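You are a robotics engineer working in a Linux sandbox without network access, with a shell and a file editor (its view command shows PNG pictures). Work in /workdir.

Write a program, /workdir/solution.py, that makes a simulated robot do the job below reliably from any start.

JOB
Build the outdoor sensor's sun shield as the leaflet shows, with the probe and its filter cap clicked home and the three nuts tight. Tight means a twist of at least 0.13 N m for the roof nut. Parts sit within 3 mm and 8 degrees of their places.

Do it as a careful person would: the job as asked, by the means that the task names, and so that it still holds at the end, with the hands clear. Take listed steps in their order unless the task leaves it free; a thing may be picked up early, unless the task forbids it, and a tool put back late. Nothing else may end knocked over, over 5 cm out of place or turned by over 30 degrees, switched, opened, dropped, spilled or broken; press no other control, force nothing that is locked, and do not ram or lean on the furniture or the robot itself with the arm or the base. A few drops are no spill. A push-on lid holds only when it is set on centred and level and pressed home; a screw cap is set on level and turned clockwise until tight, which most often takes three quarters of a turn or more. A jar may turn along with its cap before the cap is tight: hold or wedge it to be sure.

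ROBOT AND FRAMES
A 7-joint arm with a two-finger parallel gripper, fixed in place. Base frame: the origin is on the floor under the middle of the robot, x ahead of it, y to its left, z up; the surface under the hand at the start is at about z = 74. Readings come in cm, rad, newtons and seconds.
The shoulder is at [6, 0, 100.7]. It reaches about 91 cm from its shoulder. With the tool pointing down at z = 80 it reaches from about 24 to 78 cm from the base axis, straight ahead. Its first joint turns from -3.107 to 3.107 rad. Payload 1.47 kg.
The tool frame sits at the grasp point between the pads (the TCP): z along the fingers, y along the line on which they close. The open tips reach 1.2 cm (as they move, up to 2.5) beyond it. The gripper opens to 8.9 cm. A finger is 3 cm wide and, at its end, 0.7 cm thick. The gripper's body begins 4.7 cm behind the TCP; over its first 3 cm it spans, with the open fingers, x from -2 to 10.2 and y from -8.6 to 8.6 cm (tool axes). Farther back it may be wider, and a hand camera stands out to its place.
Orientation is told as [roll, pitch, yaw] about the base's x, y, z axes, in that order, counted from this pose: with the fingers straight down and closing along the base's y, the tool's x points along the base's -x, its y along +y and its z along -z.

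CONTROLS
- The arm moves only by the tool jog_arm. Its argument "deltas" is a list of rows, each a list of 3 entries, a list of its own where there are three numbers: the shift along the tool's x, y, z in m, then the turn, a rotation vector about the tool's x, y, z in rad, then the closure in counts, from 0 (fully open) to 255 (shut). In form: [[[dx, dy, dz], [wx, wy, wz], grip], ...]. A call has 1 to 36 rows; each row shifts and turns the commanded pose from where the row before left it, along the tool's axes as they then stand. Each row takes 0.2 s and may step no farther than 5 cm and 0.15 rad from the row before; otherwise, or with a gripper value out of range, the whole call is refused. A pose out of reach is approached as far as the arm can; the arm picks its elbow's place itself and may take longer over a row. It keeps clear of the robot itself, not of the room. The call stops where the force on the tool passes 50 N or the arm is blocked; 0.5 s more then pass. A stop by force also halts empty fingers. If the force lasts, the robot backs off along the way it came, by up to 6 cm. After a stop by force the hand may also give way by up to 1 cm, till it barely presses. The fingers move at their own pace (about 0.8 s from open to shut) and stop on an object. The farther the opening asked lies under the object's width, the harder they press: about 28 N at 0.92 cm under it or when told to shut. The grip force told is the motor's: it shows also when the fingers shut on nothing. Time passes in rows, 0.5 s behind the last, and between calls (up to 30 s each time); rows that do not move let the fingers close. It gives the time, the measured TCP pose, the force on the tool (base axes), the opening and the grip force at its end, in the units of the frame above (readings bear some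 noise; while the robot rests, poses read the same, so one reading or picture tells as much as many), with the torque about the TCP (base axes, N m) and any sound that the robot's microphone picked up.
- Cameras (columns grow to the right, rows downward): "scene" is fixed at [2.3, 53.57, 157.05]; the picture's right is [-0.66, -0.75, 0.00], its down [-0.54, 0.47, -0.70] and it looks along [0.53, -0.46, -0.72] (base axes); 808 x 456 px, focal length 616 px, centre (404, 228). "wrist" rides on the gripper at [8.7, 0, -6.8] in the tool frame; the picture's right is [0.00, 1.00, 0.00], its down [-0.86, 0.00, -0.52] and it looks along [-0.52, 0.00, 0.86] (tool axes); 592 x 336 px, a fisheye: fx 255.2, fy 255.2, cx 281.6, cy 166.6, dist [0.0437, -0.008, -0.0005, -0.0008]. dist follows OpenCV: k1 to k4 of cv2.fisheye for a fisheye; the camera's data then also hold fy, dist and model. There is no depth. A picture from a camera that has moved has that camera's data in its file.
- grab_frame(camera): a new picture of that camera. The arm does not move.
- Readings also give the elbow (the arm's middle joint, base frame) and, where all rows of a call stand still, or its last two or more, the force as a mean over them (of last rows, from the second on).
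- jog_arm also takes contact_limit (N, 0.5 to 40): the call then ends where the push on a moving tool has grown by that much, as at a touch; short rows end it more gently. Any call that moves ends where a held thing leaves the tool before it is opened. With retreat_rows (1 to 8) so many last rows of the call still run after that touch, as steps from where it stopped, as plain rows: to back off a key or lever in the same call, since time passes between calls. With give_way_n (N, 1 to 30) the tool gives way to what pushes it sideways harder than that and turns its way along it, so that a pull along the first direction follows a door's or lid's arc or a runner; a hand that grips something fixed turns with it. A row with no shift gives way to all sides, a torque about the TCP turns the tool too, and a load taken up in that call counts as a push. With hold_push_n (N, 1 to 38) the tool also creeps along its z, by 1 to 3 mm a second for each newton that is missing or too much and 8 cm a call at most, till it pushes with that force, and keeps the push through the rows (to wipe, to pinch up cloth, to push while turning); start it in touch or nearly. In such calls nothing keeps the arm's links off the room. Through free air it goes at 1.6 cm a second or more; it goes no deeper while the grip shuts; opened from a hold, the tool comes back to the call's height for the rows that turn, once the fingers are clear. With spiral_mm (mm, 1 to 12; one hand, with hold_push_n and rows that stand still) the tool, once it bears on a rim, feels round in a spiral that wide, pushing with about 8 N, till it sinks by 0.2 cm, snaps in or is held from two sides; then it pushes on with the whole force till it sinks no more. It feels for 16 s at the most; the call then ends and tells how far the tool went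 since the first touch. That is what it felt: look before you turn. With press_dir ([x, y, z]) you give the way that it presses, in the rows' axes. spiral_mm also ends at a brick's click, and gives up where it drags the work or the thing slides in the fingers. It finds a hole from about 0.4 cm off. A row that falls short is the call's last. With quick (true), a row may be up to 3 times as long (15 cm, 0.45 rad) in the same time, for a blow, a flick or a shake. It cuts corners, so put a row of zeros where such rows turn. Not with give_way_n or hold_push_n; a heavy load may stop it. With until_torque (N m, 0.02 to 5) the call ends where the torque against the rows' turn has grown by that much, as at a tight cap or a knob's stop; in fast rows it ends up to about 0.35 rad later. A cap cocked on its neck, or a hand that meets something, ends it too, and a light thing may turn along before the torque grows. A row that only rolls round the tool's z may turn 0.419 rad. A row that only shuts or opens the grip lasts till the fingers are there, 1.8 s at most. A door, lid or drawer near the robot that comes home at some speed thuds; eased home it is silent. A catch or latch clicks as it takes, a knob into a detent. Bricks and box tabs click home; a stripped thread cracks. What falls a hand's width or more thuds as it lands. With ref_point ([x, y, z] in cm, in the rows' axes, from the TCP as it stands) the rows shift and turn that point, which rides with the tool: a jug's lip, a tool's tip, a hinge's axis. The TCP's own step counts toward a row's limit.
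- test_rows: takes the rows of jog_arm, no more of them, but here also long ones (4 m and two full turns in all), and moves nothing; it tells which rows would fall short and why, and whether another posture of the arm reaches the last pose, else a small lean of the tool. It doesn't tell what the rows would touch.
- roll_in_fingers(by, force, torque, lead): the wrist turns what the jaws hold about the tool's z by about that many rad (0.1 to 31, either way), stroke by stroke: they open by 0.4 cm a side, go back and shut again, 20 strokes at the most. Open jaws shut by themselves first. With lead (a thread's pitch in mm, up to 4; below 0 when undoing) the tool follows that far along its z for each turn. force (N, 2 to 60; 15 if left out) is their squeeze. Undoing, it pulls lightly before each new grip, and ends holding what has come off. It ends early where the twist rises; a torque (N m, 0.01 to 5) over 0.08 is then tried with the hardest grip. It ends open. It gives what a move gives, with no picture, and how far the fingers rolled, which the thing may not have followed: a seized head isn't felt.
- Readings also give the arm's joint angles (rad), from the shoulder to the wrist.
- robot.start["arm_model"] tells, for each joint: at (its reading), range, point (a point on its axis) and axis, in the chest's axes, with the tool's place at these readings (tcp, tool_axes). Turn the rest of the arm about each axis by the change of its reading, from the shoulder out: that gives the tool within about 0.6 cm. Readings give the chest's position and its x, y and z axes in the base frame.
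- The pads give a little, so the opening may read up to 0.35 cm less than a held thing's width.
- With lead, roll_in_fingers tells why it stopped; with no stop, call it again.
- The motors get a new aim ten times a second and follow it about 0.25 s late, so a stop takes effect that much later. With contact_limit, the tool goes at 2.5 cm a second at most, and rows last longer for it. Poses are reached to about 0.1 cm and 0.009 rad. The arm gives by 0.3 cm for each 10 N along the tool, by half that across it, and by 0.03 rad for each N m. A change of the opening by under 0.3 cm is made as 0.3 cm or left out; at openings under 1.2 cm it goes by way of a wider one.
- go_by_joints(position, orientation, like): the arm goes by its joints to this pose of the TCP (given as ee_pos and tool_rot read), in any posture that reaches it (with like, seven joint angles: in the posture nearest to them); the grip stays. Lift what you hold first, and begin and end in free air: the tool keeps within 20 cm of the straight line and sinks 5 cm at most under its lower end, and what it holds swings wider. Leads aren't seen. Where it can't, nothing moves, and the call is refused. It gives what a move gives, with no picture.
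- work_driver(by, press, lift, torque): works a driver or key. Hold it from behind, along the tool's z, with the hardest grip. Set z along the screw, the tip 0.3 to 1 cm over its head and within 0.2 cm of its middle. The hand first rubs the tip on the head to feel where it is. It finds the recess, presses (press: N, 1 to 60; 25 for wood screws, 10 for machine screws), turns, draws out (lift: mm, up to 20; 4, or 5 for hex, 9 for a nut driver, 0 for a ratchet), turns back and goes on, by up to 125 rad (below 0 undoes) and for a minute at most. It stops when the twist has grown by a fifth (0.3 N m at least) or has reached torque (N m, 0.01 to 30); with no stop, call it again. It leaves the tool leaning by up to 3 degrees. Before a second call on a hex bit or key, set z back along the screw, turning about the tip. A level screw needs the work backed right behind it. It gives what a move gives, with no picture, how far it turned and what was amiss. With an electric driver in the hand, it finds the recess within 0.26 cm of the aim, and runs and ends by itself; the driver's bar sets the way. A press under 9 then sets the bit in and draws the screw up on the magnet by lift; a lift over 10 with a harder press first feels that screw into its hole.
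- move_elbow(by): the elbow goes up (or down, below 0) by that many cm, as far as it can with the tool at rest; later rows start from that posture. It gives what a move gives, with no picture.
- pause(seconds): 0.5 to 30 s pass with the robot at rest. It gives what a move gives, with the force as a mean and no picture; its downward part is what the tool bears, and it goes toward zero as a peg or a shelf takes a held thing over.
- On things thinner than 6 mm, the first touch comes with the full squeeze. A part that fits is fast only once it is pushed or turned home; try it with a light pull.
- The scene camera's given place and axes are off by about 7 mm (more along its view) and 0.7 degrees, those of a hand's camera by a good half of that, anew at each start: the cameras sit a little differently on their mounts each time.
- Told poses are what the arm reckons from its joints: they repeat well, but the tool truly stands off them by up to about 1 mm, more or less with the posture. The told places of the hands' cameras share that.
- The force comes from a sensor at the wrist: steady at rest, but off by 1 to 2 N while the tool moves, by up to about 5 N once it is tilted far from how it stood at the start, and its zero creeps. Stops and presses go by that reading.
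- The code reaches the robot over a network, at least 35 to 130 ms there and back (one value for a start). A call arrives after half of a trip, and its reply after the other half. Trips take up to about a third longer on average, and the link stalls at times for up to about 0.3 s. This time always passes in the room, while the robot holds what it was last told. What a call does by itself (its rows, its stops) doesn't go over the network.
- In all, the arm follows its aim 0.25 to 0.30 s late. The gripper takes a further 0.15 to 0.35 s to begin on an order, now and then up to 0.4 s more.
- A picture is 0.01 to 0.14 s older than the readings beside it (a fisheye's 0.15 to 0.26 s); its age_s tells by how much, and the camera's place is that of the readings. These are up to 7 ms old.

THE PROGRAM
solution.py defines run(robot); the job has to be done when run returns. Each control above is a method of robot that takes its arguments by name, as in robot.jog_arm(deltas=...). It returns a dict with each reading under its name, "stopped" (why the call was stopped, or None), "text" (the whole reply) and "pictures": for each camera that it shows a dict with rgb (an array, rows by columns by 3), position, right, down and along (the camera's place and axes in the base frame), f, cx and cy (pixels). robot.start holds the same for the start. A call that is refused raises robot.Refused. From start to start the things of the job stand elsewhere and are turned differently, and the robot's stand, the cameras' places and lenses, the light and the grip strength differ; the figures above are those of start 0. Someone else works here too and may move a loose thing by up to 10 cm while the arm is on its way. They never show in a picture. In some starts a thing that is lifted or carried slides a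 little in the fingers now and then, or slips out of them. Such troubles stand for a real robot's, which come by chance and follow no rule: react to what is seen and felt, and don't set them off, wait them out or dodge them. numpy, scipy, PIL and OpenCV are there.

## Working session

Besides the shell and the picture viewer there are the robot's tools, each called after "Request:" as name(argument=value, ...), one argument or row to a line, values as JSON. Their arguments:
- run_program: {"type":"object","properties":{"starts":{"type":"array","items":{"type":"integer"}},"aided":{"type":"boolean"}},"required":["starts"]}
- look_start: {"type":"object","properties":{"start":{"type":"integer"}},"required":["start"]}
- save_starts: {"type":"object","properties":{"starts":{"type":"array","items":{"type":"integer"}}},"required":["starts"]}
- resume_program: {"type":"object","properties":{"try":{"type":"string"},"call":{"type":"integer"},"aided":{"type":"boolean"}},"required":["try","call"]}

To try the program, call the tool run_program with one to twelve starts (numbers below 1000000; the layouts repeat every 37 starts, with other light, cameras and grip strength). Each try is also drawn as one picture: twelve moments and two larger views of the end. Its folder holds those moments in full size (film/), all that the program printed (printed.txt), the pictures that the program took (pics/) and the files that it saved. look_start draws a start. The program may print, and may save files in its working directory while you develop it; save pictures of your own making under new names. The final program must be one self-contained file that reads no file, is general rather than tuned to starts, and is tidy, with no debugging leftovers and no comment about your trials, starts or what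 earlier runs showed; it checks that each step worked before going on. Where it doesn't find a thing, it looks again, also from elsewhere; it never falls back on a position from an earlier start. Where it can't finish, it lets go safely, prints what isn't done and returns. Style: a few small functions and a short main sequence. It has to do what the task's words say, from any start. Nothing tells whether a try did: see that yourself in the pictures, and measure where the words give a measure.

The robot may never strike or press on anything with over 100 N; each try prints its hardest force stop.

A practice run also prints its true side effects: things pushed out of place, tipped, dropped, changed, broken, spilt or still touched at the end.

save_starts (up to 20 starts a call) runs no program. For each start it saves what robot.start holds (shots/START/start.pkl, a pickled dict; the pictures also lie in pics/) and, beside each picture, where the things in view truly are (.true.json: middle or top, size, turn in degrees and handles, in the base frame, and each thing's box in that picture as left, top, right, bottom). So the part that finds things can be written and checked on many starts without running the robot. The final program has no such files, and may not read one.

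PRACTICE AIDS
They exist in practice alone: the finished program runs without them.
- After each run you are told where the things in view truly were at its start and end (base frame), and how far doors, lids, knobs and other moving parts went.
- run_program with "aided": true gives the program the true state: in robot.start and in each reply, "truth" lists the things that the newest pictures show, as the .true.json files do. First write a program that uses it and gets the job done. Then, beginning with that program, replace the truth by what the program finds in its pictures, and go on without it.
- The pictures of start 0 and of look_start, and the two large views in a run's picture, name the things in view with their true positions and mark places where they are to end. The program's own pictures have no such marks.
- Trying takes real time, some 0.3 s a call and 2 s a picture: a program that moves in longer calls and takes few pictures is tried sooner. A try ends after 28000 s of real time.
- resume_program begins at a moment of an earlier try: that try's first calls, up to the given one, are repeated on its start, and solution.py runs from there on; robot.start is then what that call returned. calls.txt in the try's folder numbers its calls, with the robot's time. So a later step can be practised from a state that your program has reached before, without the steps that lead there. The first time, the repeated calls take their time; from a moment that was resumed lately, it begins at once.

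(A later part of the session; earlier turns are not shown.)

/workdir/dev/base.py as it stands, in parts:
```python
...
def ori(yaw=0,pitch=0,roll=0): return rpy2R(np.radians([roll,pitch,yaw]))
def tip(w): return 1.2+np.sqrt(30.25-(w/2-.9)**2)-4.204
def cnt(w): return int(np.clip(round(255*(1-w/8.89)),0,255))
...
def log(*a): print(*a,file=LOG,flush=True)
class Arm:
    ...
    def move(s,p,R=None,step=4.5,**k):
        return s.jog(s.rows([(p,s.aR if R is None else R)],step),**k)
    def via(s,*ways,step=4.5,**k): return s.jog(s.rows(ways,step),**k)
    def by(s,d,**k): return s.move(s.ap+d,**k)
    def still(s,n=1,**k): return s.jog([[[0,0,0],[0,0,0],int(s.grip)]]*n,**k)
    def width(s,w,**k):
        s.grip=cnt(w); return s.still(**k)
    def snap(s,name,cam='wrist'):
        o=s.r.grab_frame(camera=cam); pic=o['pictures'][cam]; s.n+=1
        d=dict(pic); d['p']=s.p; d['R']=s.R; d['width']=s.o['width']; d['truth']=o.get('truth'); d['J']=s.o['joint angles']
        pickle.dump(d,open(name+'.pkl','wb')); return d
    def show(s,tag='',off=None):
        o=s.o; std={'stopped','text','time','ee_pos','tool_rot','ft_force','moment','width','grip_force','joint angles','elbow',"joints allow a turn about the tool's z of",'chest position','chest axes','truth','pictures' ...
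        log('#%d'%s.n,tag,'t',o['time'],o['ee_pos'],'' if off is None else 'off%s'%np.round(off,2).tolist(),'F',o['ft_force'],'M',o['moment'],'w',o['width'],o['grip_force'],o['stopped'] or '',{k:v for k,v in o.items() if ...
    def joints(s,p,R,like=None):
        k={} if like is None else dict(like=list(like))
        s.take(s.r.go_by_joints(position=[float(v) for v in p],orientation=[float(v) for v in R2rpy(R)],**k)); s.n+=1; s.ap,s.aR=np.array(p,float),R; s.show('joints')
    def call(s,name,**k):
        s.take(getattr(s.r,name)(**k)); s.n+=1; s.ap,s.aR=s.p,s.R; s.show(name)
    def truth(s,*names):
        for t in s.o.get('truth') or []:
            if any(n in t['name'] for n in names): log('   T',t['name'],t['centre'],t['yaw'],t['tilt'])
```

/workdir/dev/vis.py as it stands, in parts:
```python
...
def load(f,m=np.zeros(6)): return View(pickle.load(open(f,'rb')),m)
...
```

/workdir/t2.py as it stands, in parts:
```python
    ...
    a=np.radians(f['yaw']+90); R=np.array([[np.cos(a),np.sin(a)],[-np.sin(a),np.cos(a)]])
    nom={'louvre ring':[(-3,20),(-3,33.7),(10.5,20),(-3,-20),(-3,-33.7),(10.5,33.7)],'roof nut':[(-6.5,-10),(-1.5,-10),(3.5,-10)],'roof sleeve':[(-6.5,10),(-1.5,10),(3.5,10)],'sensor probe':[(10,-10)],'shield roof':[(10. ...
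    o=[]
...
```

View /workdir/v/m.png

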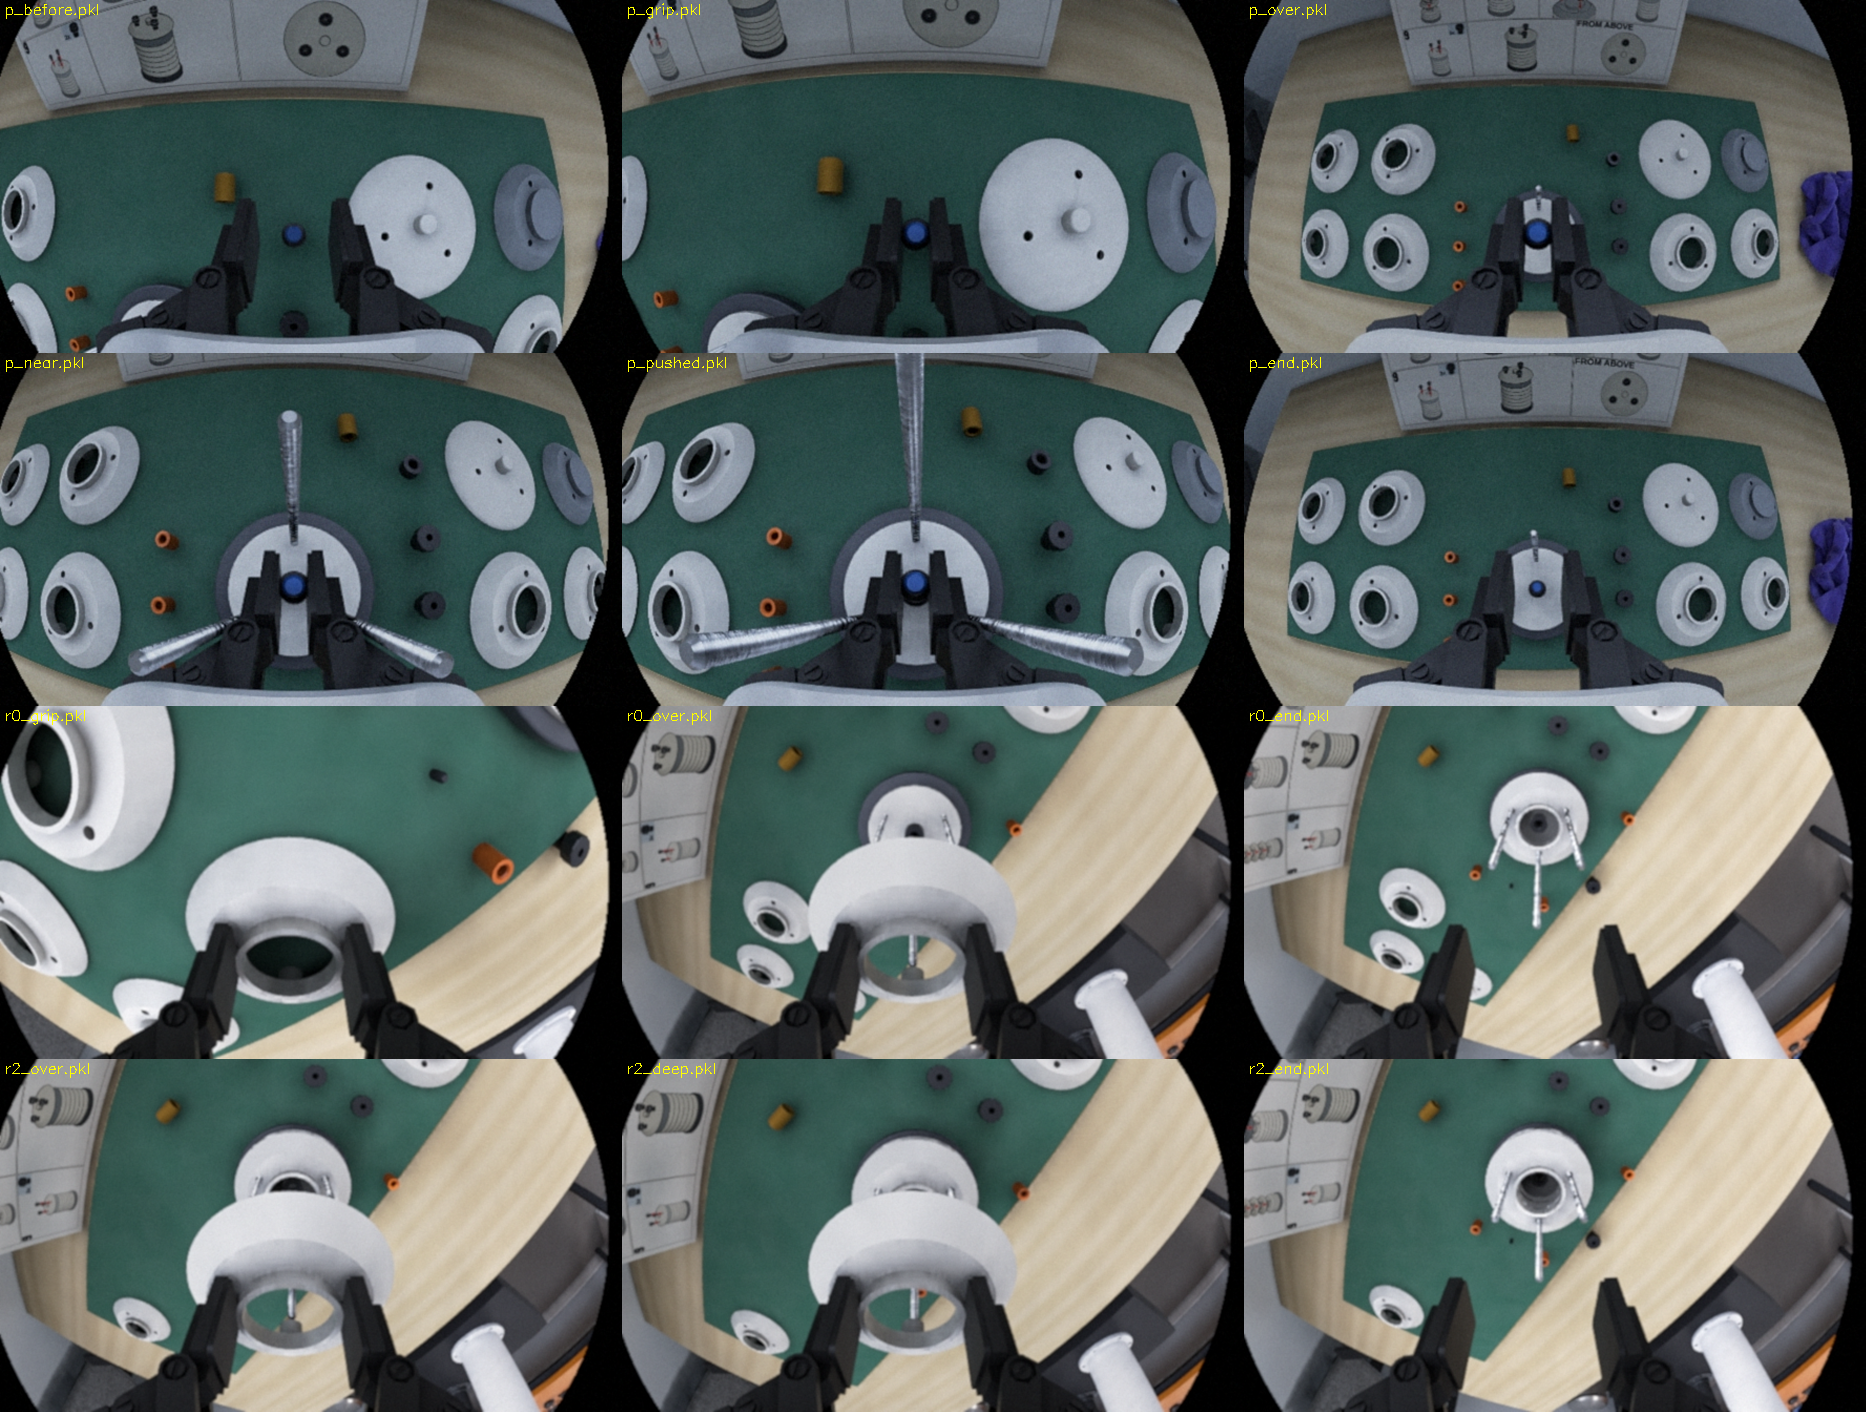

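View /workdir/runs/008_start2/film.png

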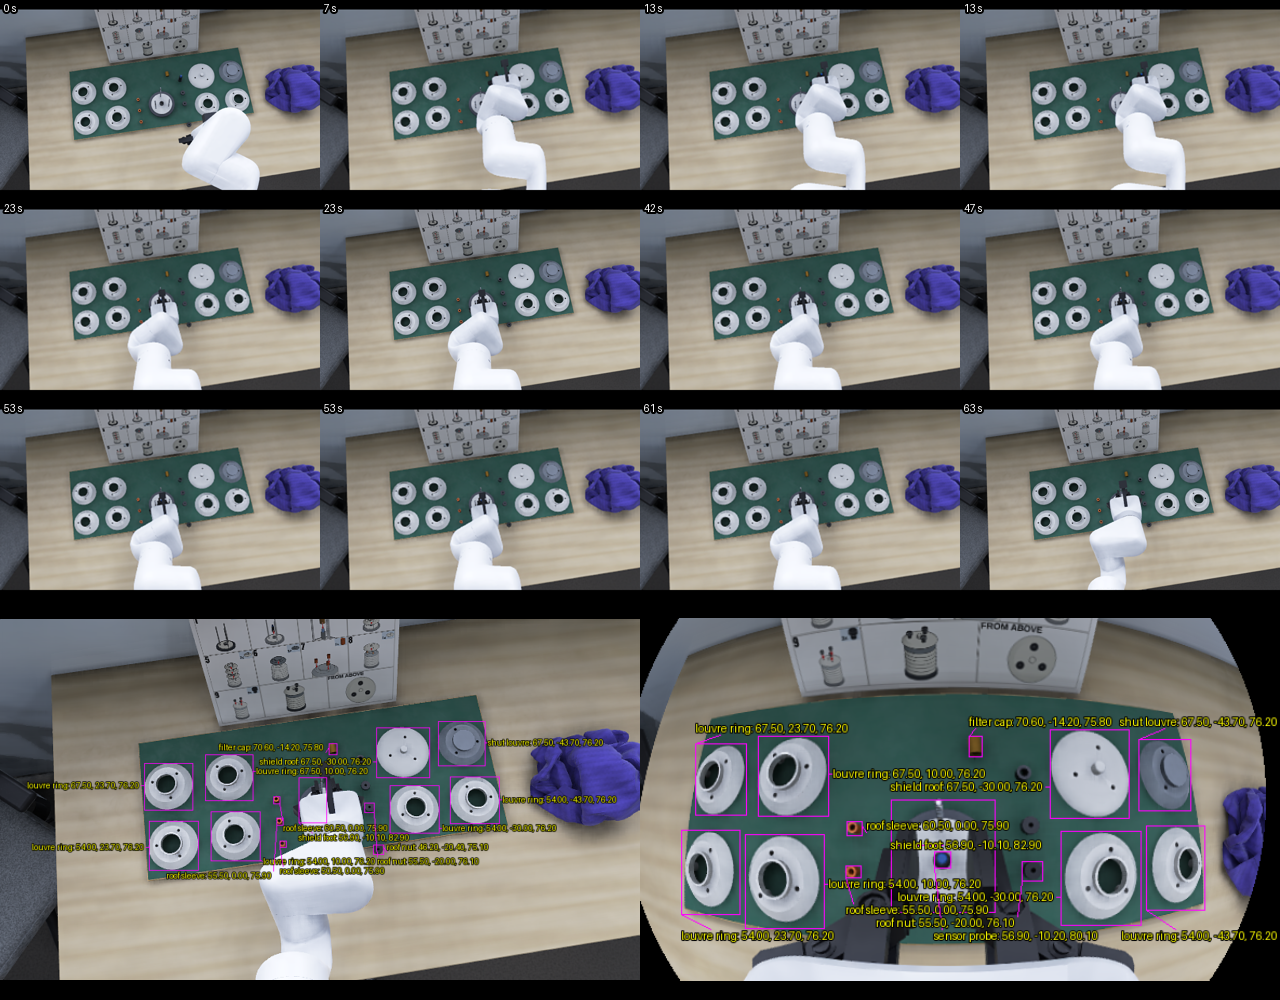

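```bash
cd /workdir; python3 - <<'E'
s=open('dev/base.py').read()
s=s.replace("o['stopped'] or '',{k:v for k,v in o.items() if k not in std} or '')","(o['stopped'] or '')[:75],{k[:14]:str(v)[:110] for k,v in o.items() if k not in std and not k.startswith('stop') and k!='mean force'} or '')")
s=s.replace("'' if off is None else 'off%s'%np.round(off,2).tolist()","'' if off is None or np.linalg.norm(off)<.15 else 'off%s'%np.round(off,2).tolist()").replace("'M',o['moment'],","'Mz',o['moment'][2],")
open('dev/base.py','w').write(s)
E
cat > solution.py <<'E'
import sys; sys.path.insert(0,'/workdir/dev')
from base import *
F=np.array([57,-10,75.])
def things(a,name):
    return [t for t in a.r.grab_frame(camera='wrist')['truth'] if t['name']==name]
def press(a,R,name):
    d=(R.T@-UP).tolist()
    for f in (12,20,28,38):
        a.still(6,hold_push_n=f,press_dir=d,tag='push%d'%f); a.truth(name)
        if 'heard' in a.o: break
    for i in range(8):
        if a.o['ft_force'][2]<2: break
        a.by([0,0,a.o['ft_force'][2]/20],tag='ease')
def probe(a,R,pt):
    P=F+[10,-10,4.2]; g=lambda q:q-R@pt
    a.grip=cnt(3.5); a.via((g(P+[0,0,17]),R),(g(P+[0,0,1]),R)); a.move(g(P),step=2,contact_limit=5,tag='down')
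    a.width(0,tag='grip'); a.via((g(P+[0,0,2]),R),(g(P+[0,0,18]),R),(g(F+[0,0,22]),R)); 
    a.move(g(F+[0,0,7.6]),contact_limit=4,tag='down'); a.snap('p_near')
    if a.o['stopped']: a.width(1.9); a.by([0,0,10],contact_limit=5); return
    a.move(g(F+[0,0,5.8]),contact_limit=4,step=.15,tag='in'); a.truth('probe')
    press(a,R,'probe'); a.width(2.1); a.by([0,0,14],contact_limit=5); a.snap('p_end'); log(a.o['joint angles'])
def cap(a,th):
    a.move([60,-10,101],ori(180)); t=things(a,'filter cap')[0]; log(t); a.snap('c_top')
    yaw=-94; R=ori(yaw+360,th); C=np.array(t['centre'])
    # cap centre 0.75 over the mat; lowest finger corner 0.15 over the mat
    s,c=np.sin(np.radians(th)),np.cos(np.radians(th)); x=-.6; back=(.65-(1.5+x)*s)/c
    pt=np.array([x,0,tip(1.6)-back]); g=lambda q:q-R@pt; log('pt',pt,R[:,2])
    a.grip=cnt(3.5); a.via((g(C+[0,0,20]),R),(g(C+[0,0,2]),R)); a.snap('c_before'); a.move(g(C),step=.5,contact_limit=4,tag='down'); a.width(0,tag='grip'); a.snap('c_grip')
    a.by([0,0,24]); R2=ori(0,-(90-th)); g=lambda q:q-R2@pt
    a.joints([48,-10,102],R2,[0,-.2,0,2.4,3.0,.3,0]); log(a.o['joint angles'])
    a.via((g(F+[-7,0,10.2]),R2),(g(F+[0,0,10.2]),R2)); a.snap('c_near'); a.truth('cap','probe'); log(a.o['joint angles'])
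    a.move(g(F+[0,0,8]),contact_limit=4,step=.15,tag='in'); a.truth('cap'); a.snap('c_in')
    press(a,R2,'cap'); a.snap('c_home'); a.width(2.3); a.by(-R2[:,2]*6,contact_limit=5); a.snap('c_end'); a.still(); a.truth('cap','probe','foot')
def disc(a,k,c,yaw,w,h,dx,deep,R=None):
    yaw=(yaw+90)%120+120; R=ori(yaw); pt=np.array([dx,0,tip(w)])
    P=np.r_[c,75+h+.12]; a.grip=cnt(w+1.7)
    a.via((np.r_[a.p[:2],99],a.aR),(P+[0,0,22]-R@pt,R),(P+[0,0,2]-R@pt,R)); a.move(P-R@pt,contact_limit=5); a.width(0,tag='grip')
    R2=ori(120); top=F+[0,0,15.8+h+.12]-R2@pt
    a.via((P+[0,0,19]-R@pt,R),(top+[0,0,2],R2),(top+[0,0,.4],R2)); a.snap('r%d_over'%k)
    a.move(top-[0,0,2],contact_limit=3,step=.2,tag='in')
    if a.o['stopped'] and a.p[2]>top[2]-deep+.3: a.still(2,hold_push_n=8,spiral_mm=3,tag='spiral')
    if a.p[2]>top[2]-deep+.3: a.move(np.r_[a.p[:2],top[2]-deep-.3],contact_limit=5,step=.4,tag='deep')
    a.snap('r%d_deep'%k); a.width(w+.7,tag='release'); a.move(np.r_[a.p[:2],99],contact_limit=8); a.truth('foot','shut','roof ' if k<7 else 'roof')
def rod(i): return F+3.2*np.array([np.cos(i*2*np.pi/3),np.sin(i*2*np.pi/3),0])
def small(a,k,P,yaw,w,h,gh,seat):
    R=ori(yaw); pt=np.array([0,0,tip(w)+gh]); a.grip=cnt(w+1.6)
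    a.via((np.r_[a.p[:2],99],a.aR),(P+[0,0,20]-R@pt,R),(P+[0,0,2]-R@pt,R),**{}); a.move(P-R@pt,contact_limit=5); a.width(0,tag='grip')
    R2=ori([270,210,150][k%3]); top=rod(k%3)+[0,0,15.8]-R2@pt
    a.via((P+[0,0,19]-R@pt,R),(top+[0,0,2],R2),(top+[0,0,.4],R2)); a.snap('s%d_over'%k)
    a.move(top-[0,0,seat+.3],contact_limit=3,step=.15,tag='in'); log('depth',top[2]-a.p[2])
    if a.p[2]>top[2]-seat+.3 and k<3: a.still(2,hold_push_n=8,spiral_mm=3,tag='spiral'); log('depth',top[2]-a.p[2])
    a.snap('s%d_in'%k)
def stack(a):
    for k,(c,yaw) in enumerate([((54,10),-76),((54,23.7),-122),((67.5,10),-49),((54,-30),-99),((54,-43.7),-63),((67.5,23.7),-138)]):
        disc(a,k,c,yaw,4.8,1.6,.8,14-1.6*k)
    disc(a,6,(67.5,-43.7),-70,4.8,1.6,.8,14-9.6)
    for k in range(3):
        small(a,k,F+[-6.5+5*k,10,0],270,1.2,1.8,.95,2.8); a.width(2.2); a.by([0,0,6]); a.truth('sleeve')
    disc(a,7,(67.5,-30),-107,1.4,1.2,0,1.8)
    for k in range(3):
        small(a,k+3,F+[-6.5+5*k,-10,0],90,2.0,2.2,1.1,.7); a.truth('nut')
        for i in range(3):
            a.call('roll_in_fingers',by=25,force=15,torque=.16,lead=.8); log(a.o['text'].replace('\n',' | ')[-420:]); a.truth('nut','foot')
            if a.o['stopped']: break
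        a.grip=cnt(3); a.by([0,0,6]); a.snap('n%d_end'%k)
def run(robot):
    a=Arm(robot); x=round(robot.start['ee_pos'][0],2)
    a.joints([50,-10,100],ori(180),[0,0,0,1.6,0,1.4,0])
    S={s:pickle.load(open(f'/workdir/shots/{s}/start.pkl','rb'))['ee_pos'][0] for s in (10,18,31)}
    if x==S[10]: probe(a,ori(240),np.array([.8,0,tip(1.4)-.3])); cap(a,30)
    elif x==S[18]: probe(a,ori(180,55),np.array([0,0,tip(1.4)-.9])); cap(a,35)
    else: stack(a)
E
```

```text
(no output)
```

Request:
run_program(
  starts=[10,18,31],
  aided=true,
)

```text
start 10: the program crashed; ended at 38 s after 19 calls; force stops 0; side effects: shield filter is still touched; picture: runs/009_start10/film.png
truly, at the start (base frame, cm): shield foot middle [57.0, -10.0, 82.9], turned -90.0 degrees; louvre ring middle [54.0, 10.0, 76.2], turned -76.0 degrees; louvre ring middle [54.0, 23.7, 76.2], turned -122.0 degrees; louvre ring middle [67.5, 10.0, 76.2], turned -49.0 degrees; louvre ring middle [54.0, -30.0, 76.2], turned -99.0 degrees; louvre ring middle [54.0, -43.7, 76.2], turned -63.0 degrees; louvre ring middle [67.5, 23.7, 76.2], turned -138.0 degrees; shut louvre middle [67.5, -43.7, 76.2], turned -70.0 degrees; roof sleeve middle [50.5, 0.0, 75.9], turned -90.0 degrees; roof sleeve middle [55.5, 0.0, 75.9], turned -90.0 degrees; roof sleeve middle [60.5, 0.0, 75.9], turned -90.0 degrees; shield roof middle [67.5, -30.0, 76.2], turned -107.0 degrees; sensor probe middle [67.0, -20.0, 78.3], turned -90.0 degrees; filter cap middle [65.0, -15.4, 75.8], turned -93.0 degrees; roof nut middle [46.1, -18.2, 75.1], turned -2.0 degrees; roof nut middle [55.5, -20.0, 76.1], turned -90.0 degrees
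truly, at the end (base frame, cm): shield foot middle [57.0, -10.0, 82.9], turned -90.0 degrees; louvre ring middle [54.0, 10.0, 76.2], turned -76.0 degrees; louvre ring middle [54.0, 23.7, 76.2], turned -122.0 degrees; louvre ring middle [67.5, 10.0, 76.2], turned -49.0 degrees; louvre ring middle [54.0, -30.0, 76.2], turned -99.0 degrees; louvre ring middle [54.0, -43.7, 76.2], turned -63.0 degrees; louvre ring middle [67.5, 23.7, 76.2], turned -138.0 degrees; shut louvre middle [67.5, -43.7, 76.2], turned -70.0 degrees; roof sleeve middle [50.5, 0.0, 75.9], turned -90.0 degrees; roof sleeve middle [55.5, 0.0, 75.9], turned -90.0 degrees; roof sleeve middle [60.5, 0.0, 75.9], turned -90.0 degrees; shield roof middle [67.5, -30.0, 76.2], turned -107.0 degrees; sensor probe middle [59.8, -11.2, 77.5], turned 31.0 degrees; filter cap middle [65.1, -15.3, 99.7], turned -160.0 degrees; roof nut middle [46.1, -18.2, 75.1], turned -2.0 degrees; roof nut middle [55.5, -20.0, 76.1], turned -90.0 degrees
Traceback (most recent call last):
  File "solution.py", line 70, in run
    if x==S[10]: probe(a,ori(240),np.array([.8,0,tip(1.4)-.3])); cap(a,30)
                                                                 ~~~^^^^^^
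  File "solution.py", line 30, in cap
    a.joints([48,-10,102],R2,[0,-.2,0,2.4,3.0,.3,0]); log(a.o['joint angles'])
    ~~~~~~~~^^^^^^^^^^^^^^^^^^^^^^^^^^^^^^^^^^^^^^^^
  File "/workdir/dev/base.py", line 52, in joints
    s.take(s.r.go_by_joints(position=[float(v) for v in p],orientation=[float(v) for v in R2rpy(R)],**k)); s.n+=1; s.ap,s.aR=np.array(p,float),R; s.show('joints')
           ~~~~~~~~~~~~~~~~^^^^^^^^^^^^^^^^^^^^^^^^^^^^^^^^^^^^^^^^^^^^^^^^^^^^^^^^^^^^^^^^^^^^^^^^^^^^^
Refused: it found no way there; nothing moved

start 18: the program crashed; ended at 35 s after 19 calls; force stops 0; side effects: shield filter is still touched; picture: runs/009_start18/film.png
truly, at the start (base frame, cm): shield foot middle [57.0, -10.0, 82.9], turned -90.0 degrees; louvre ring middle [54.0, 10.0, 76.2], turned -76.0 degrees; louvre ring middle [54.0, 23.7, 76.2], turned -122.0 degrees; louvre ring middle [67.5, 10.0, 76.2], turned -49.0 degrees; louvre ring middle [54.0, -30.0, 76.2], turned -99.0 degrees; louvre ring middle [54.0, -43.7, 76.2], turned -63.0 degrees; louvre ring middle [67.5, 23.7, 76.2], turned -138.0 degrees; shut louvre middle [67.5, -43.7, 76.2], turned -70.0 degrees; roof sleeve middle [47.6, -5.2, 75.9], turned 91.0 degrees; roof sleeve middle [55.5, 0.0, 75.9], turned -90.0 degrees; roof sleeve middle [60.5, 0.0, 75.9], turned -90.0 degrees; shield roof middle [67.5, -30.0, 76.2], turned -107.0 degrees; sensor probe middle [67.0, -20.0, 78.3], turned -90.0 degrees; filter cap middle [71.0, -10.9, 75.8], turned -95.0 degrees; roof nut middle [46.2, 1.0, 75.1], turned -178.0 degrees; roof nut middle [55.5, -20.0, 76.1], turned -90.0 degrees
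truly, at the end (base frame, cm): shield foot middle [57.0, -10.0, 82.9], turned -89.0 degrees; louvre ring middle [54.0, 10.0, 76.2], turned -76.0 degrees; louvre ring middle [54.0, 23.7, 76.2], turned -122.0 degrees; louvre ring middle [67.5, 10.0, 76.2], turned -49.0 degrees; louvre ring middle [54.0, -30.0, 76.2], turned -99.0 degrees; louvre ring middle [54.0, -43.7, 76.2], turned -63.0 degrees; louvre ring middle [67.5, 23.7, 76.2], turned -138.0 degrees; shut louvre middle [67.5, -43.7, 76.2], turned -70.0 degrees; roof sleeve middle [47.6, -5.2, 75.9], turned 91.0 degrees; roof sleeve middle [55.5, 0.0, 75.9], turned -90.0 degrees; roof sleeve middle [60.5, 0.0, 75.9], turned -90.0 degrees; shield roof middle [67.5, -30.0, 76.2], turned -107.0 degrees; sensor probe middle [54.6, -16.2, 75.7], turned -98.0 degrees; filter cap middle [70.8, -10.8, 99.9], turned -9.0 degrees; roof nut middle [46.2, 1.0, 75.1], turned -178.0 degrees; roof nut middle [55.5, -20.0, 76.1], turned -90.0 degrees
Traceback (most recent call last):
  File "solution.py", line 71, in run
    elif x==S[18]: probe(a,ori(180,55),np.array([0,0,tip(1.4)-.9])); cap(a,35)
                                                                     ~~~^^^^^^
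  File "solution.py", line 30, in cap
    a.joints([48,-10,102],R2,[0,-.2,0,2.4,3.0,.3,0]); log(a.o['joint angles'])
    ~~~~~~~~^^^^^^^^^^^^^^^^^^^^^^^^^^^^^^^^^^^^^^^^
  File "/workdir/dev/base.py", line 52, in joints
    s.take(s.r.go_by_joints(position=[float(v) for v in p],orientation=[float(v) for v in R2rpy(R)],**k)); s.n+=1; s.ap,s.aR=np.array(p,float),R; s.show('joints')
           ~~~~~~~~~~~~~~~~^^^^^^^^^^^^^^^^^^^^^^^^^^^^^^^^^^^^^^^^^^^^^^^^^^^^^^^^^^^^^^^^^^^^^^^^^^^^^
Refused: it found no way there; nothing moved

start 31: the program ran to its end; ended at 438 s after 145 calls; force stops 0; side effects: none; picture: runs/009_start31/film.png
truly, at the start (base frame, cm): shield foot middle [57.0, -10.0, 82.9], turned -90.0 degrees; louvre ring middle [54.0, 10.0, 76.2], turned -76.0 degrees; louvre ring middle [54.0, 23.7, 76.2], turned -122.0 degrees; louvre ring middle [67.5, 10.0, 76.2], turned -49.0 degrees; louvre ring middle [54.0, -30.0, 76.2], turned -99.0 degrees; louvre ring middle [54.0, -43.7, 76.2], turned -63.0 degrees; louvre ring middle [67.5, 23.7, 76.2], turned -138.0 degrees; shut louvre middle [67.5, -43.7, 76.2], turned -70.0 degrees; roof sleeve middle [50.5, 0.0, 75.9], turned -90.0 degrees; roof sleeve middle [55.5, 0.0, 75.9], turned -90.0 degrees; roof sleeve middle [60.5, 0.0, 75.9], turned -90.0 degrees; shield roof middle [67.5, -30.0, 76.2], turned -107.0 degrees; sensor probe middle [67.0, -20.0, 78.3], turned -90.0 degrees; filter cap middle [69.3, -15.9, 75.8], turned -136.0 degrees; roof nut middle [50.5, -20.0, 76.1], turned -90.0 degrees; roof nut middle [55.5, -20.0, 76.1], turned -90.0 degrees
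truly, at the end (base frame, cm): shield foot middle [56.7, -9.4, 82.9], turned -101.0 degrees; louvre ring middle [56.7, -9.4, 78.0], turned -101.0 degrees; louvre ring middle [56.7, -9.4, 79.6], turned 138.0 degrees; louvre ring middle [56.7, -9.4, 81.2], turned -100.0 degrees; louvre ring middle [56.7, -9.5, 82.8], turned 139.0 degrees; louvre ring middle [56.7, -9.5, 84.4], turned -100.0 degrees; louvre ring middle [56.8, -9.4, 86.0], turned 140.0 degrees; shut louvre middle [67.5, -43.7, 76.2], turned -70.0 degrees; roof sleeve middle [55.6, -12.3, 87.3], turned 144.0 degrees; shield roof middle [58.1, -8.0, 90.1], turned 174.0 degrees; sensor probe middle [67.0, -20.0, 78.3], turned -90.0 degrees; filter cap middle [69.3, -15.9, 75.8], turned -136.0 degrees; roof nut middle [69.2, 11.5, 76.0], turned 3.0 degrees; roof nut middle [52.5, -2.9, 76.1], turned 27.0 degrees; roof nut middle [52.5, -34.9, 75.9], turned 29.0 degrees; sun shield board middle [63.0, -10.0, 75.1], turned -90.0 degrees
```

```bash
cd /workdir/runs/; for d in 009_start10 009_start18; do echo $d; cut -c1-200 $d/log.txt | head -19; done; grep -v -E "^   T shield foot|grip t" 009_start31/log.txt | cut -c1-210 | head -75
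```

```text
009_start10
#1 joints t 3.9 [50.0, -10.04, 100.01]  F [-0.1, -0.1, -0.1] Mz 0.0 w 8.88 0.1  
#2  t 7.0 [66.59, -20.67, 82.32]  F [-0.1, 0.1, -0.4] Mz 0.0 w 3.48 0.1  
#3 down t 8.1 [66.6, -20.67, 81.41]  F [0.0, -0.1, 0.2] Mz 0.0 w 3.48 0.0  
#4 grip t 9.6 [66.6, -20.67, 81.41]  F [-0.2, 0.1, 0.3] Mz 0.0 w 1.4 28.2  
#5  t 12.1 [56.54, -10.65, 99.2]  F [-0.1, 0.0, 0.0] Mz 0.0 w 1.4 28.4  
#6 down t 18.4 [56.55, -10.66, 86.19] off[0.05, -0.03, -1.4] F [-0.6, -0.1, 1.0] Mz 0.01 w 1.4 28.4 stopped in row 4: the force on the tool changed by as much as was asked; th 
#8  t 19.7 [56.55, -10.66, 86.19]  F [-0.1, -0.1, 0.2] Mz 0.0 w 1.88 0.1  
#9  t 24.4 [56.6, -10.64, 96.18]  F [-0.2, 0.1, 0.0] Mz 0.0 w 1.88 0.1  
#10  t 26.6 [60.1, -10.06, 100.97]  F [-0.1, -0.1, 0.1] Mz 0.01 w 1.88 0.1  
{'name': 'filter cap', 'centre': [65.0, -15.4, 75.8], 'size': [1.6, 1.6, 2.2], 'yaw': -93.0, 'tilt': 90, 'foot_top_z': [75.0, 76.6]}
pt [-0.6         0.          2.26415073] [ 0.03487824  0.49878203 -0.8660254 ]
#12  t 31.5 [64.99, -16.04, 80.05]  F [0.0, 0.6, 0.3] Mz 0.01 w 3.48 0.1  
#14 down t 33.4 [64.99, -16.06, 78.08]  F [-0.2, 0.3, 0.4] Mz 0.0 w 3.48 0.0  
#15 grip t 35.6 [64.99, -16.06, 78.08]  F [-1.1, 0.8, 2.4] Mz -0.01 w 1.6 27.6  
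#17  t 37.8 [65.0, -15.99, 102.02]  F [-0.5, 0.4, 0.5] Mz -0.03 w 1.6 28.1  
009_start18
#1 joints t 4.0 [50.02, -9.99, 100.0]  F [0.1, 0.0, 0.0] Mz 0.01 w 8.88 0.2  
#2  t 6.8 [65.71, -20.06, 81.21]  F [0.0, -0.3, 0.5] Mz 0.03 w 3.53 0.1  
#3 down t 7.7 [65.66, -19.99, 80.15]  F [-0.1, -0.3, 0.4] Mz 0.04 w 3.53 0.1  
#4 grip t 9.1 [65.66, -19.99, 80.14]  F [-0.1, -0.3, 0.3] Mz 0.04 w 1.39 27.9  
#5  t 11.2 [59.05, -13.42, 98.0] off[-3.35, 3.42, -0.09] F [0.0, -0.3, 0.2] Mz 0.04 w 0.0 21.3 stopped in row 8: the held thing left the tool; the commanded pose is now t {'heard': 'thud'}
#6 down t 15.3 [57.33, -11.72, 90.95] off[-1.63, 1.72, -7.44] F [-0.9, -0.1, 0.9] Mz 0.04 w 0.0 21.6 stopped in row 3: the force on the tool changed by as much as was asked; th 
#8  t 16.5 [57.51, -11.65, 91.26] off[-0.18, -0.07, -0.31] F [-1.3, 1.8, 5.0] Mz 0.0 w 1.82 0.1  
#9  t 21.1 [57.41, -11.72, 101.0] off[0.1, 0.07, 0.26] F [-0.3, -0.6, 0.3] Mz 0.07 w 1.88 0.0  
#10  t 23.1 [60.04, -10.08, 101.07]  F [-0.3, -0.1, 0.5] Mz 0.0 w 1.88 0.0  
{'name': 'filter cap', 'centre': [71.0, -10.9, 75.8], 'size': [1.6, 1.6, 2.2], 'yaw': -95.0, 'tilt': 90, 'foot_top_z': [75.0, 76.6]}
pt [-0.6         0.          2.33177414] [ 0.04001067  0.57217923 -0.81915204]
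#12  t 27.8 [71.07, -11.79, 80.11]  F [0.0, -0.2, 0.1] Mz 0.0 w 3.46 0.0  
#14 down t 30.2 [71.08, -11.8, 78.03] off[-0.14, 0.06, 0.02] F [0.2, 0.1, -0.1] Mz 0.02 w 3.46 0.0  
#15 grip t 31.6 [71.08, -11.81, 78.04] off[-0.14, 0.07, 0.01] F [0.0, 0.0, 0.1] Mz 0.0 w 1.58 27.6  
#17  t 35.1 [70.71, -11.68, 102.08] off[0.23, -0.06, -0.03] F [0.0, 0.0, -0.1] Mz 0.0 w 1.58 27.9  
#1 joints t 3.6 [49.94, -10.0, 99.97]  F [0.1, -0.1, -0.1] Mz 0.01 w 8.87 0.0  
#2  t 6.7 [53.41, 10.59, 80.93]  F [0.3, 0.0, 0.4] Mz 0.0 w 6.48 0.1  
#3  t 8.1 [53.4, 10.56, 79.0]  F [0.3, 0.1, 0.0] Mz 0.0 w 6.48 0.1  
#5  t 12.8 [56.61, -9.33, 95.17]  F [0.1, 0.1, -0.4] Mz 0.0 w 4.87 27.5  
#7 in t 16.1 [56.6, -9.3, 92.82]  F [0.0, -0.1, -0.1] Mz 0.01 w 4.87 28.0  
#8 deep t 20.5 [56.63, -9.33, 86.13] off[-0.03, 0.03, -5.62] F [0.0, 0.2, 0.3] Mz 0.0 w 4.87 27.9 stopped in row 19: the force on the tool changed by as much as was asked; t 
#10 release t 21.8 [56.63, -9.34, 86.13]  F [-0.1, 0.0, 0.1] Mz 0.0 w 5.49 0.1  
#11  t 27.5 [56.6, -9.34, 99.05]  F [0.2, 0.1, -0.2] Mz 0.0 w 5.49 0.0  
   T shut louvre [67.5, -43.7, 76.2] -70.0 0
   T roof sleeve [50.5, 0.0, 75.9] -90.0 0
   T roof sleeve [55.5, 0.0, 75.9] -90.0 0
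   T roof sleeve [60.5, 0.0, 75.9] -90.0 0
   T roof nut [50.5, -20.0, 76.1] -90.0 0
   T roof nut [55.5, -20.0, 76.1] -90.0 0
#12  t 32.3 [53.21, 23.39, 81.03]  F [-0.3, 0.0, -0.2] Mz 0.0 w 6.48 0.1  
#13  t 33.7 [53.21, 23.4, 79.01]  F [-0.1, 0.0, 0.1] Mz 0.01 w 6.48 0.1  
#15  t 39.4 [56.61, -9.33, 95.18]  F [-0.1, 0.0, -0.1] Mz 0.0 w 4.87 27.4  
#17 in t 42.6 [56.54, -9.26, 92.82]  F [0.2, 0.1, -0.3] Mz 0.0 w 4.87 27.5  
#18 deep t 47.0 [56.57, -9.27, 86.14] off[-0.03, 0.01, -4.03] F [-0.6, 0.4, 0.4] Mz -0.01 w 4.87 28.1 stopped in row 19: the force on the tool changed by as much as was asked; t 
#20 release t 48.3 [56.57, -9.27, 86.13]  F [0.2, -0.3, 0.2] Mz 0.01 w 5.49 0.0  
#21  t 54.0 [56.55, -9.28, 99.04]  F [0.1, 0.0, -0.1] Mz 0.01 w 5.49 0.0  
   T shut louvre [67.5, -43.7, 76.2] -70.0 0
   T roof sleeve [50.5, 0.0, 75.9] -90.0 0
   T roof sleeve [55.5, 0.0, 75.9] -90.0 0
   T roof sleeve [60.5, 0.0, 75.9] -90.0 0
   T roof nut [50.5, -20.0, 76.1] -90.0 0
   T roof nut [55.5, -20.0, 76.1] -90.0 0
#22  t 58.2 [66.82, 10.23, 81.03]  F [0.1, 0.1, 0.1] Mz 0.0 w 6.48 0.1  
#23  t 59.6 [66.9, 10.19, 79.04] off[-0.16, 0.07, -0.03] F [0.2, 0.3, 0.0] Mz 0.0 w 6.48 0.0  
#25  t 65.2 [56.67, -9.35, 95.23]  F [-0.2, 0.0, -0.1] Mz -0.01 w 4.87 27.6  
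#27 in t 68.3 [56.65, -9.33, 92.75]  F [-0.2, 0.0, -0.5] Mz 0.01 w 4.87 27.7  
#28 deep t 72.7 [56.66, -9.33, 86.16] off[-0.01, 0.0, -2.45] F [0.8, -0.5, 0.2] Mz -0.01 w 4.87 27.4 stopped in row 19: the force on the tool changed by as much as was asked; t 
#30 release t 73.9 [56.66, -9.33, 86.16]  F [0.1, -0.3, 0.3] Mz 0.01 w 5.49 0.1  
#31  t 79.7 [56.65, -9.27, 99.04]  F [0.1, -0.3, 0.0] Mz 0.01 w 5.49 0.1  
   T shut louvre [67.5, -43.7, 76.2] -70.0 0
   T roof sleeve [50.5, 0.0, 75.9] -90.0 0
   T roof sleeve [55.5, 0.0, 75.9] -90.0 0
   T roof sleeve [60.5, 0.0, 75.9] -90.0 0
   T roof nut [50.5, -20.0, 76.1] -90.0 0
   T roof nut [55.5, -20.0, 76.1] -90.0 0
#32  t 84.8 [53.32, -30.57, 80.9] off[0.18, -0.05, 0.11] F [0.1, 0.2, -0.4] Mz 0.0 w 6.48 0.1  
#33  t 86.2 [53.37, -30.58, 79.05]  F [0.2, -0.2, 0.0] Mz 0.0 w 6.48 0.1  
#35  t 92.8 [56.61, -9.27, 95.11]  F [0.0, -0.1, -0.4] Mz 0.01 w 4.87 27.7  
#37 in t 96.1 [56.6, -9.29, 92.75]  F [0.1, 0.1, -0.5] Mz 0.01 w 4.87 27.6  
#38 deep t 100.5 [56.59, -9.33, 86.16] off[0.01, 0.04, -0.85] F [-1.5, 0.0, 1.0] Mz -0.01 w 4.87 27.7 stopped in row 19: the force on the tool changed by as much as was asked; t 
#40 release t 101.8 [56.59, -9.33, 86.16]  F [0.1, 0.2, 0.0] Mz 0.0 w 5.49 0.0  
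#41  t 107.6 [56.55, -9.33, 98.96]  F [0.0, -0.2, -0.3] Mz 0.01 w 5.49 0.0  
   T shut louvre [67.5, -43.7, 76.2] -70.0 0
   T roof sleeve [50.5, 0.0, 75.9] -90.0 0
   T roof sleeve [55.5, 0.0, 75.9] -90.0 0
   T roof sleeve [60.5, 0.0, 75.9] -90.0 0
   T roof nut [50.5, -20.0, 76.1] -90.0 0
   T roof nut [55.5, -20.0, 76.1] -90.0 0
#42  t 111.5 [53.33, -43.23, 80.92]  F [0.1, 0.0, -0.4] Mz 0.01 w 6.48 0.0  
#43  t 112.9 [53.43, -43.21, 78.99]  F [0.1, -0.1, 0.2] Mz 0.0 w 6.48 0.0  
#45  t 118.1 [56.61, -9.28, 95.19]  F [0.0, 0.1, -0.3] Mz 0.0 w 4.87 27.3  
#47 in t 121.4 [56.64, -9.33, 92.79]  F [0.0, -0.2, -0.4] Mz 0.01 w 4.87 27.1  
#48 deep t 125.0 [56.63, -9.3, 87.11] off[0.01, -0.03, -0.2] F [-0.1, 0.0, 3.1] Mz 0.02 w 4.87 27.6  
#50 release t 126.1 [56.57, -9.2, 86.99] off[0.07, -0.13, -0.08] F [0.2, 0.1, 0.2] Mz 0.01 w 5.49 0.2  
#51  t 131.5 [56.52, -9.18, 99.11]  F [0.2, 0.0, 0.1] Mz 0.0 w 5.49 0.1  
   T shut louvre [67.5, -43.7, 76.2] -70.0 0
   T roof sleeve [50.5, 0.0, 75.9] -90.0 0
   T roof sleeve [55.5, 0.0, 75.9] -90.0 0
   T roof sleeve [60.5, 0.0, 75.9] -90.0 0
   T roof nut [50.5, -20.0, 76.1] -90.0 0
   T roof nut [55.5, -20.0, 76.1] -90.0 0
#52  t 135.7 [66.52, 23.61, 80.99] off[0.2, -0.08, 0.02] F [0.2, 0.1, -0.2] Mz 0.01 w 6.48 0.0  
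#53  t 137.0 [66.51, 23.65, 79.05] off[0.21, -0.12, -0.04] F [0.2, 0.0, 0.2] Mz 0.01 w 6.48 0.2  
#55  t 142.7 [56.52, -9.29, 95.29]  F [-0.1, 0.2, -0.5] Mz 0.0 w 4.87 27.1  
#57 in t 144.4 [56.53, -9.24, 94.83] off[0.07, -0.07, -2.02] F [-0.1, 0.1, 0.5] Mz 0.01 w 4.87 26.9 stopped in row 5: the force on the tool changed by as much as was asked; th 
#58 spiral t 154.3 [56.44, -9.11, 88.73] off[0.09, -0.13, 6.1] F [0.0, 0.4, 0.9] Mz 0.03 w 4.87 26.9 stopped in row 2: it sank and bears again, or is held from two sides; the c {'the tool went ': '[-0.14, 0.15,
#60 release t 155.9 [56.44, -9.11, 88.73]  F [0.1, 0.1, 0.3] Mz 0.0 w 5.49 0.0  
#61  t 160.6 [56.46, -9.14, 99.02]  F [0.2, 0.1, 0.0] Mz 0.0 w 5.49 0.2  
   T shut louvre [67.5, -43.7, 76.2] -70.0 0
   T roof sleeve [50.5, 0.0, 75.9] -90.0 0
```

```bash
cd /workdir/runs/; grep -v -E "^   T (shield foot|shut|roof nut \[5[05].5|roof sleeve \[(55|60).5, 0)" 009_start31/log.txt | sed -n '/^#62/,$p' | cut -c1-260 | head -64
```

```text
#62  t 163.9 [64.24, -34.84, 100.43] off[2.65, -8.35, -19.42] F [-0.2, 0.2, 0.0] Mz 0.0 w 6.48 0.1  {'out of reach, ': 'row 8 (row 8: the arm is stretched; short by 4.4 cm and 0.035 rad)'}
#63  t 169.9 [65.66, -39.51, 87.88] off[1.23, -3.68, -8.87] F [-0.1, 0.1, 0.0] Mz 0.01 w 6.48 0.0  {'out of reach, ': 'row 4 (row 4: the arm is stretched; short by 2.0 cm and 0.0 rad)'}
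#64 grip t 171.7 [65.66, -39.51, 87.91]  F [0.1, -0.1, 0.1] Mz 0.01 w 0.0 22.6  
#65  t 172.5 [65.66, -39.51, 88.02] off[-9.06, 30.2, 7.19] F [0.0, 0.2, 0.1] Mz 0.01 w 0.0 23.2  {'out of reach, ': 'row 1 (row 1: the arm is stretched; short by 3.5 cm and 0.017 rad)'}
#67 in t 180.4 [63.75, -32.69, 89.06]  F [-0.1, -0.1, -0.1] Mz 0.0 w 0.0 22.3  
#68 in t 188.2 [61.78, -25.83, 90.05] off[-0.2, -0.09, 0.12] F [0.0, -0.1, 0.0] Mz 0.0 w 0.0 22.6  
#69 in t 196.0 [59.93, -18.97, 91.1] off[-0.39, -0.15, 0.15] F [0.0, -0.1, 0.1] Mz 0.01 w 0.0 22.8  
#70 in t 203.8 [57.98, -12.13, 92.14]  F [-0.2, -0.1, 0.1] Mz 0.0 w 0.0 22.2  
#71 in t 207.5 [57.14, -9.04, 92.64] off[-0.15, -0.11, 0.02] F [-0.2, 0.1, 0.1] Mz 0.0 w 0.0 22.4  
#72 deep t 209.5 [57.25, -9.01, 90.06]  F [-0.2, 0.0, 0.2] Mz 0.01 w 0.0 22.4  
#74 release t 211.2 [57.24, -9.01, 90.06]  F [-0.1, -0.1, 0.1] Mz 0.01 w 5.55 0.1  
#75  t 215.3 [57.33, -8.98, 99.05]  F [-0.2, 0.1, -0.1] Mz 0.0 w 5.55 0.1  
   T roof sleeve [50.5, 0.0, 75.9] -90.0 0
#76  t 220.9 [50.62, 0.06, 80.5]  F [-0.2, 0.1, 0.0] Mz 0.02 w 2.76 0.0  
#77  t 222.3 [50.58, 0.05, 78.41]  F [-0.2, 0.1, 0.1] Mz 0.02 w 2.76 0.0  
#78 grip t 223.7 [50.57, 0.05, 78.43]  F [-1.1, 0.1, 0.5] Mz 0.01 w 1.24 27.9  
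#79  t 226.5 [60.33, -10.0, 94.58]  F [0.1, 0.0, 0.2] Mz 0.0 w 1.24 28.1  
#81 in t 231.9 [60.31, -9.95, 90.99] off[-0.11, -0.05, 0.15] F [-0.1, 0.2, 0.3] Mz 0.01 w 1.24 27.8  
depth 3.2478120870983958
#83  t 233.2 [60.32, -9.95, 90.99] off[-0.12, -0.05, 0.15] F [0.1, 0.2, 0.4] Mz 0.0 w 2.23 0.0  
#84  t 234.2 [60.29, -9.99, 96.96] off[-0.09, -0.01, 0.18] F [0.2, 0.0, -0.2] Mz 0.01 w 2.23 0.1  
   T roof sleeve [60.3, -10.0, 87.3] -90.0 0
#85  t 236.6 [55.59, 0.1, 80.35] off[-0.09, -0.1, 0.09] F [0.0, 0.1, 0.5] Mz 0.01 w 2.73 0.0  
#86  t 237.9 [55.6, 0.07, 78.31] off[-0.1, -0.07, 0.13] F [-0.1, 0.1, 0.4] Mz 0.02 w 2.73 0.1  
#87 grip t 239.3 [55.56, 0.06, 78.33]  F [-1.5, 0.0, 0.4] Mz 0.01 w 1.24 28.1  
#88  t 242.7 [55.59, -7.27, 94.6] off[-0.19, 0.04, 0.04] F [-0.3, 0.3, 0.4] Mz 0.01 w 1.24 27.4  
#90 in t 244.9 [55.5, -7.15, 93.85] off[-0.1, -0.08, -2.71] F [-0.1, 0.3, 0.3] Mz 0.01 w 1.24 28.1 stopped in row 8: the force on the tool changed by as much as was asked; th 
depth 0.3878120870983963
#91 spiral t 258.7 [55.11, -6.5, 89.64] off[0.39, -0.65, 4.21] F [1.0, 1.4, 7.0] Mz 0.03 w 1.21 28.2  {'the tool went ': '[-0.46, 0.6, -0.02]'}
depth 4.59781208709839
#93  t 260.4 [55.11, -6.55, 89.68]  F [-0.2, 0.3, 0.8] Mz 0.0 w 2.2 0.0  
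#94  t 261.4 [54.92, -6.52, 95.06] off[0.19, 0.02, 0.58] F [-0.2, 0.4, -0.1] Mz 0.0 w 2.2 0.2  
   T roof sleeve [60.0, -9.3, 87.3] -88.0 0
   T roof sleeve [55.0, -6.6, 87.3] 177.0 0
#95  t 264.7 [60.52, 0.01, 80.5]  F [-0.1, 0.3, 0.3] Mz 0.02 w 2.79 0.2  
#96  t 266.1 [60.57, 0.01, 78.46]  F [0.0, 0.4, 0.3] Mz 0.01 w 2.79 0.1  
#97 grip t 267.9 [60.58, 0.01, 78.48]  F [-0.2, 0.3, 0.4] Mz 0.01 w 1.24 27.7  
#98  t 272.7 [55.42, -12.77, 94.67]  F [0.1, 0.5, 0.4] Mz 0.01 w 1.24 27.7  
#100 in t 274.6 [55.53, -12.87, 94.09] off[-0.13, 0.1, -2.95] F [2.3, -1.8, -0.5] Mz 0.0 w 1.24 28.3 stopped in row 6: the force on the tool changed by as much as was asked; th 
depth 0.14781208709838722
#101 spiral t 296.4 [55.64, -12.94, 89.77] off[-0.11, 0.07, 4.32] F [1.0, 1.4, 7.1] Mz 0.02 w 1.24 28.0  {'the tool went ': '[0.1, -0.12, -0.03]'}
depth 4.467812087098395
#103  t 298.1 [55.6, -12.94, 89.76]  F [0.2, 0.4, 0.3] Mz 0.01 w 2.23 0.0  
#104  t 299.1 [55.48, -12.98, 95.23] off[0.16, 0.04, 0.54] F [0.1, 0.3, -0.4] Mz 0.0 w 2.23 0.1  
   T roof sleeve [59.7, -10.2, 87.3] -96.0 0
   T roof sleeve [55.1, -6.9, 87.3] 173.0 0
   T roof sleeve [55.6, -13.0, 87.3] 148.0 0
#105  t 302.0 [66.88, -29.35, 100.55] off[0.62, -0.65, -19.74] F [0.1, 0.4, -0.2] Mz 0.02 w 3.13 0.1  {'out of reach, ': 'row 11 (row 11: the arm is stretched; short by 0.9 cm and 0.052 rad)'}
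#106  t 311.3 [67.6, -30.0, 79.0] off[-0.1, 0.0, -0.19] F [0.1, 0.4, 0.4] Mz 0.01 w 3.13 0.0  
#107 grip t 312.7 [67.6, -30.0, 78.99] off[-0.1, 0.0, -0.18] F [0.2, 0.3, 0.3] Mz 0.02 w 1.55 27.6  
#108  t 317.1 [57.01, -9.96, 95.1]  F [0.0, 0.5, 0.0] Mz 0.02 w 1.55 28.2  
#110 in t 319.3 [57.07, -9.95, 93.95] off[-0.07, -0.05, -1.34] F [0.0, 0.2, 0.3] Mz 0.01 w 1.55 27.6 stopped in row 8: the force on the tool changed by as much as was asked; th 
#111 spiral t 332.9 [57.35, -9.34, 93.78] off[-0.28, -0.61, 0.17] F [-1.3, 6.6, 5.7] Mz -0.05 w 1.55 28.2  {'the tool went ': '[0.29, 0.61, -0.17]'}
#112 deep t 334.0 [57.35, -9.18, 93.76] off[0.0, -0.16, -1.25] F [-2.0, 2.7, 0.4] Mz 0.01 w 1.55 28.2 stopped in row 3: the force on the tool changed by as much as was asked; th 
#114 release t 335.4 [57.4, -9.41, 93.81] off[-0.05, 0.23, -0.05] F [0.0, 0.9, 1.8] Mz 0.01 w 2.05 0.0  
#115  t 338.1 [57.48, -9.59, 99.06] off[-0.08, 0.18, -0.06] F [0.0, 0.2, 0.3] Mz 0.01 w 2.05 0.1  
   T roof sleeve [59.9, -10.0, 87.3] -102.0 0
   T roof sleeve [55.7, -6.3, 87.3] 168.0 0
   T roof sleeve [55.6, -12.3, 87.3] 143.0 0
   T shield roof [57.1, -8.8, 90.3] 154.0 26
#116  t 340.5 [50.55, -20.33, 80.62] off[-0.05, 0.33, -0.02] F [0.0, 0.4, 0.5] Mz 0.01 w 3.56 0.1  
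#117  t 341.9 [50.56, -19.93, 78.58]  F [-0.3, 0.6, 0.6] Mz 0.01 w 3.56 0.1  
#118 grip t 343.3 [50.57, -19.95, 78.59]  F [-0.2, 0.5, 0.6] Mz 0.01 w 2.01 27.7  
#119  t 349.6 [58.1, -12.17, 96.74] off[2.1, 2.17, -1.94] F [-0.3, 0.4, 0.3] Mz 0.01 w 2.01 27.4  {'out of reach, ': 'row 24 (row 24: joint 7 at its end (1 is at the shoulder); short by 0.5 cm and 0.105 rad)'}
```

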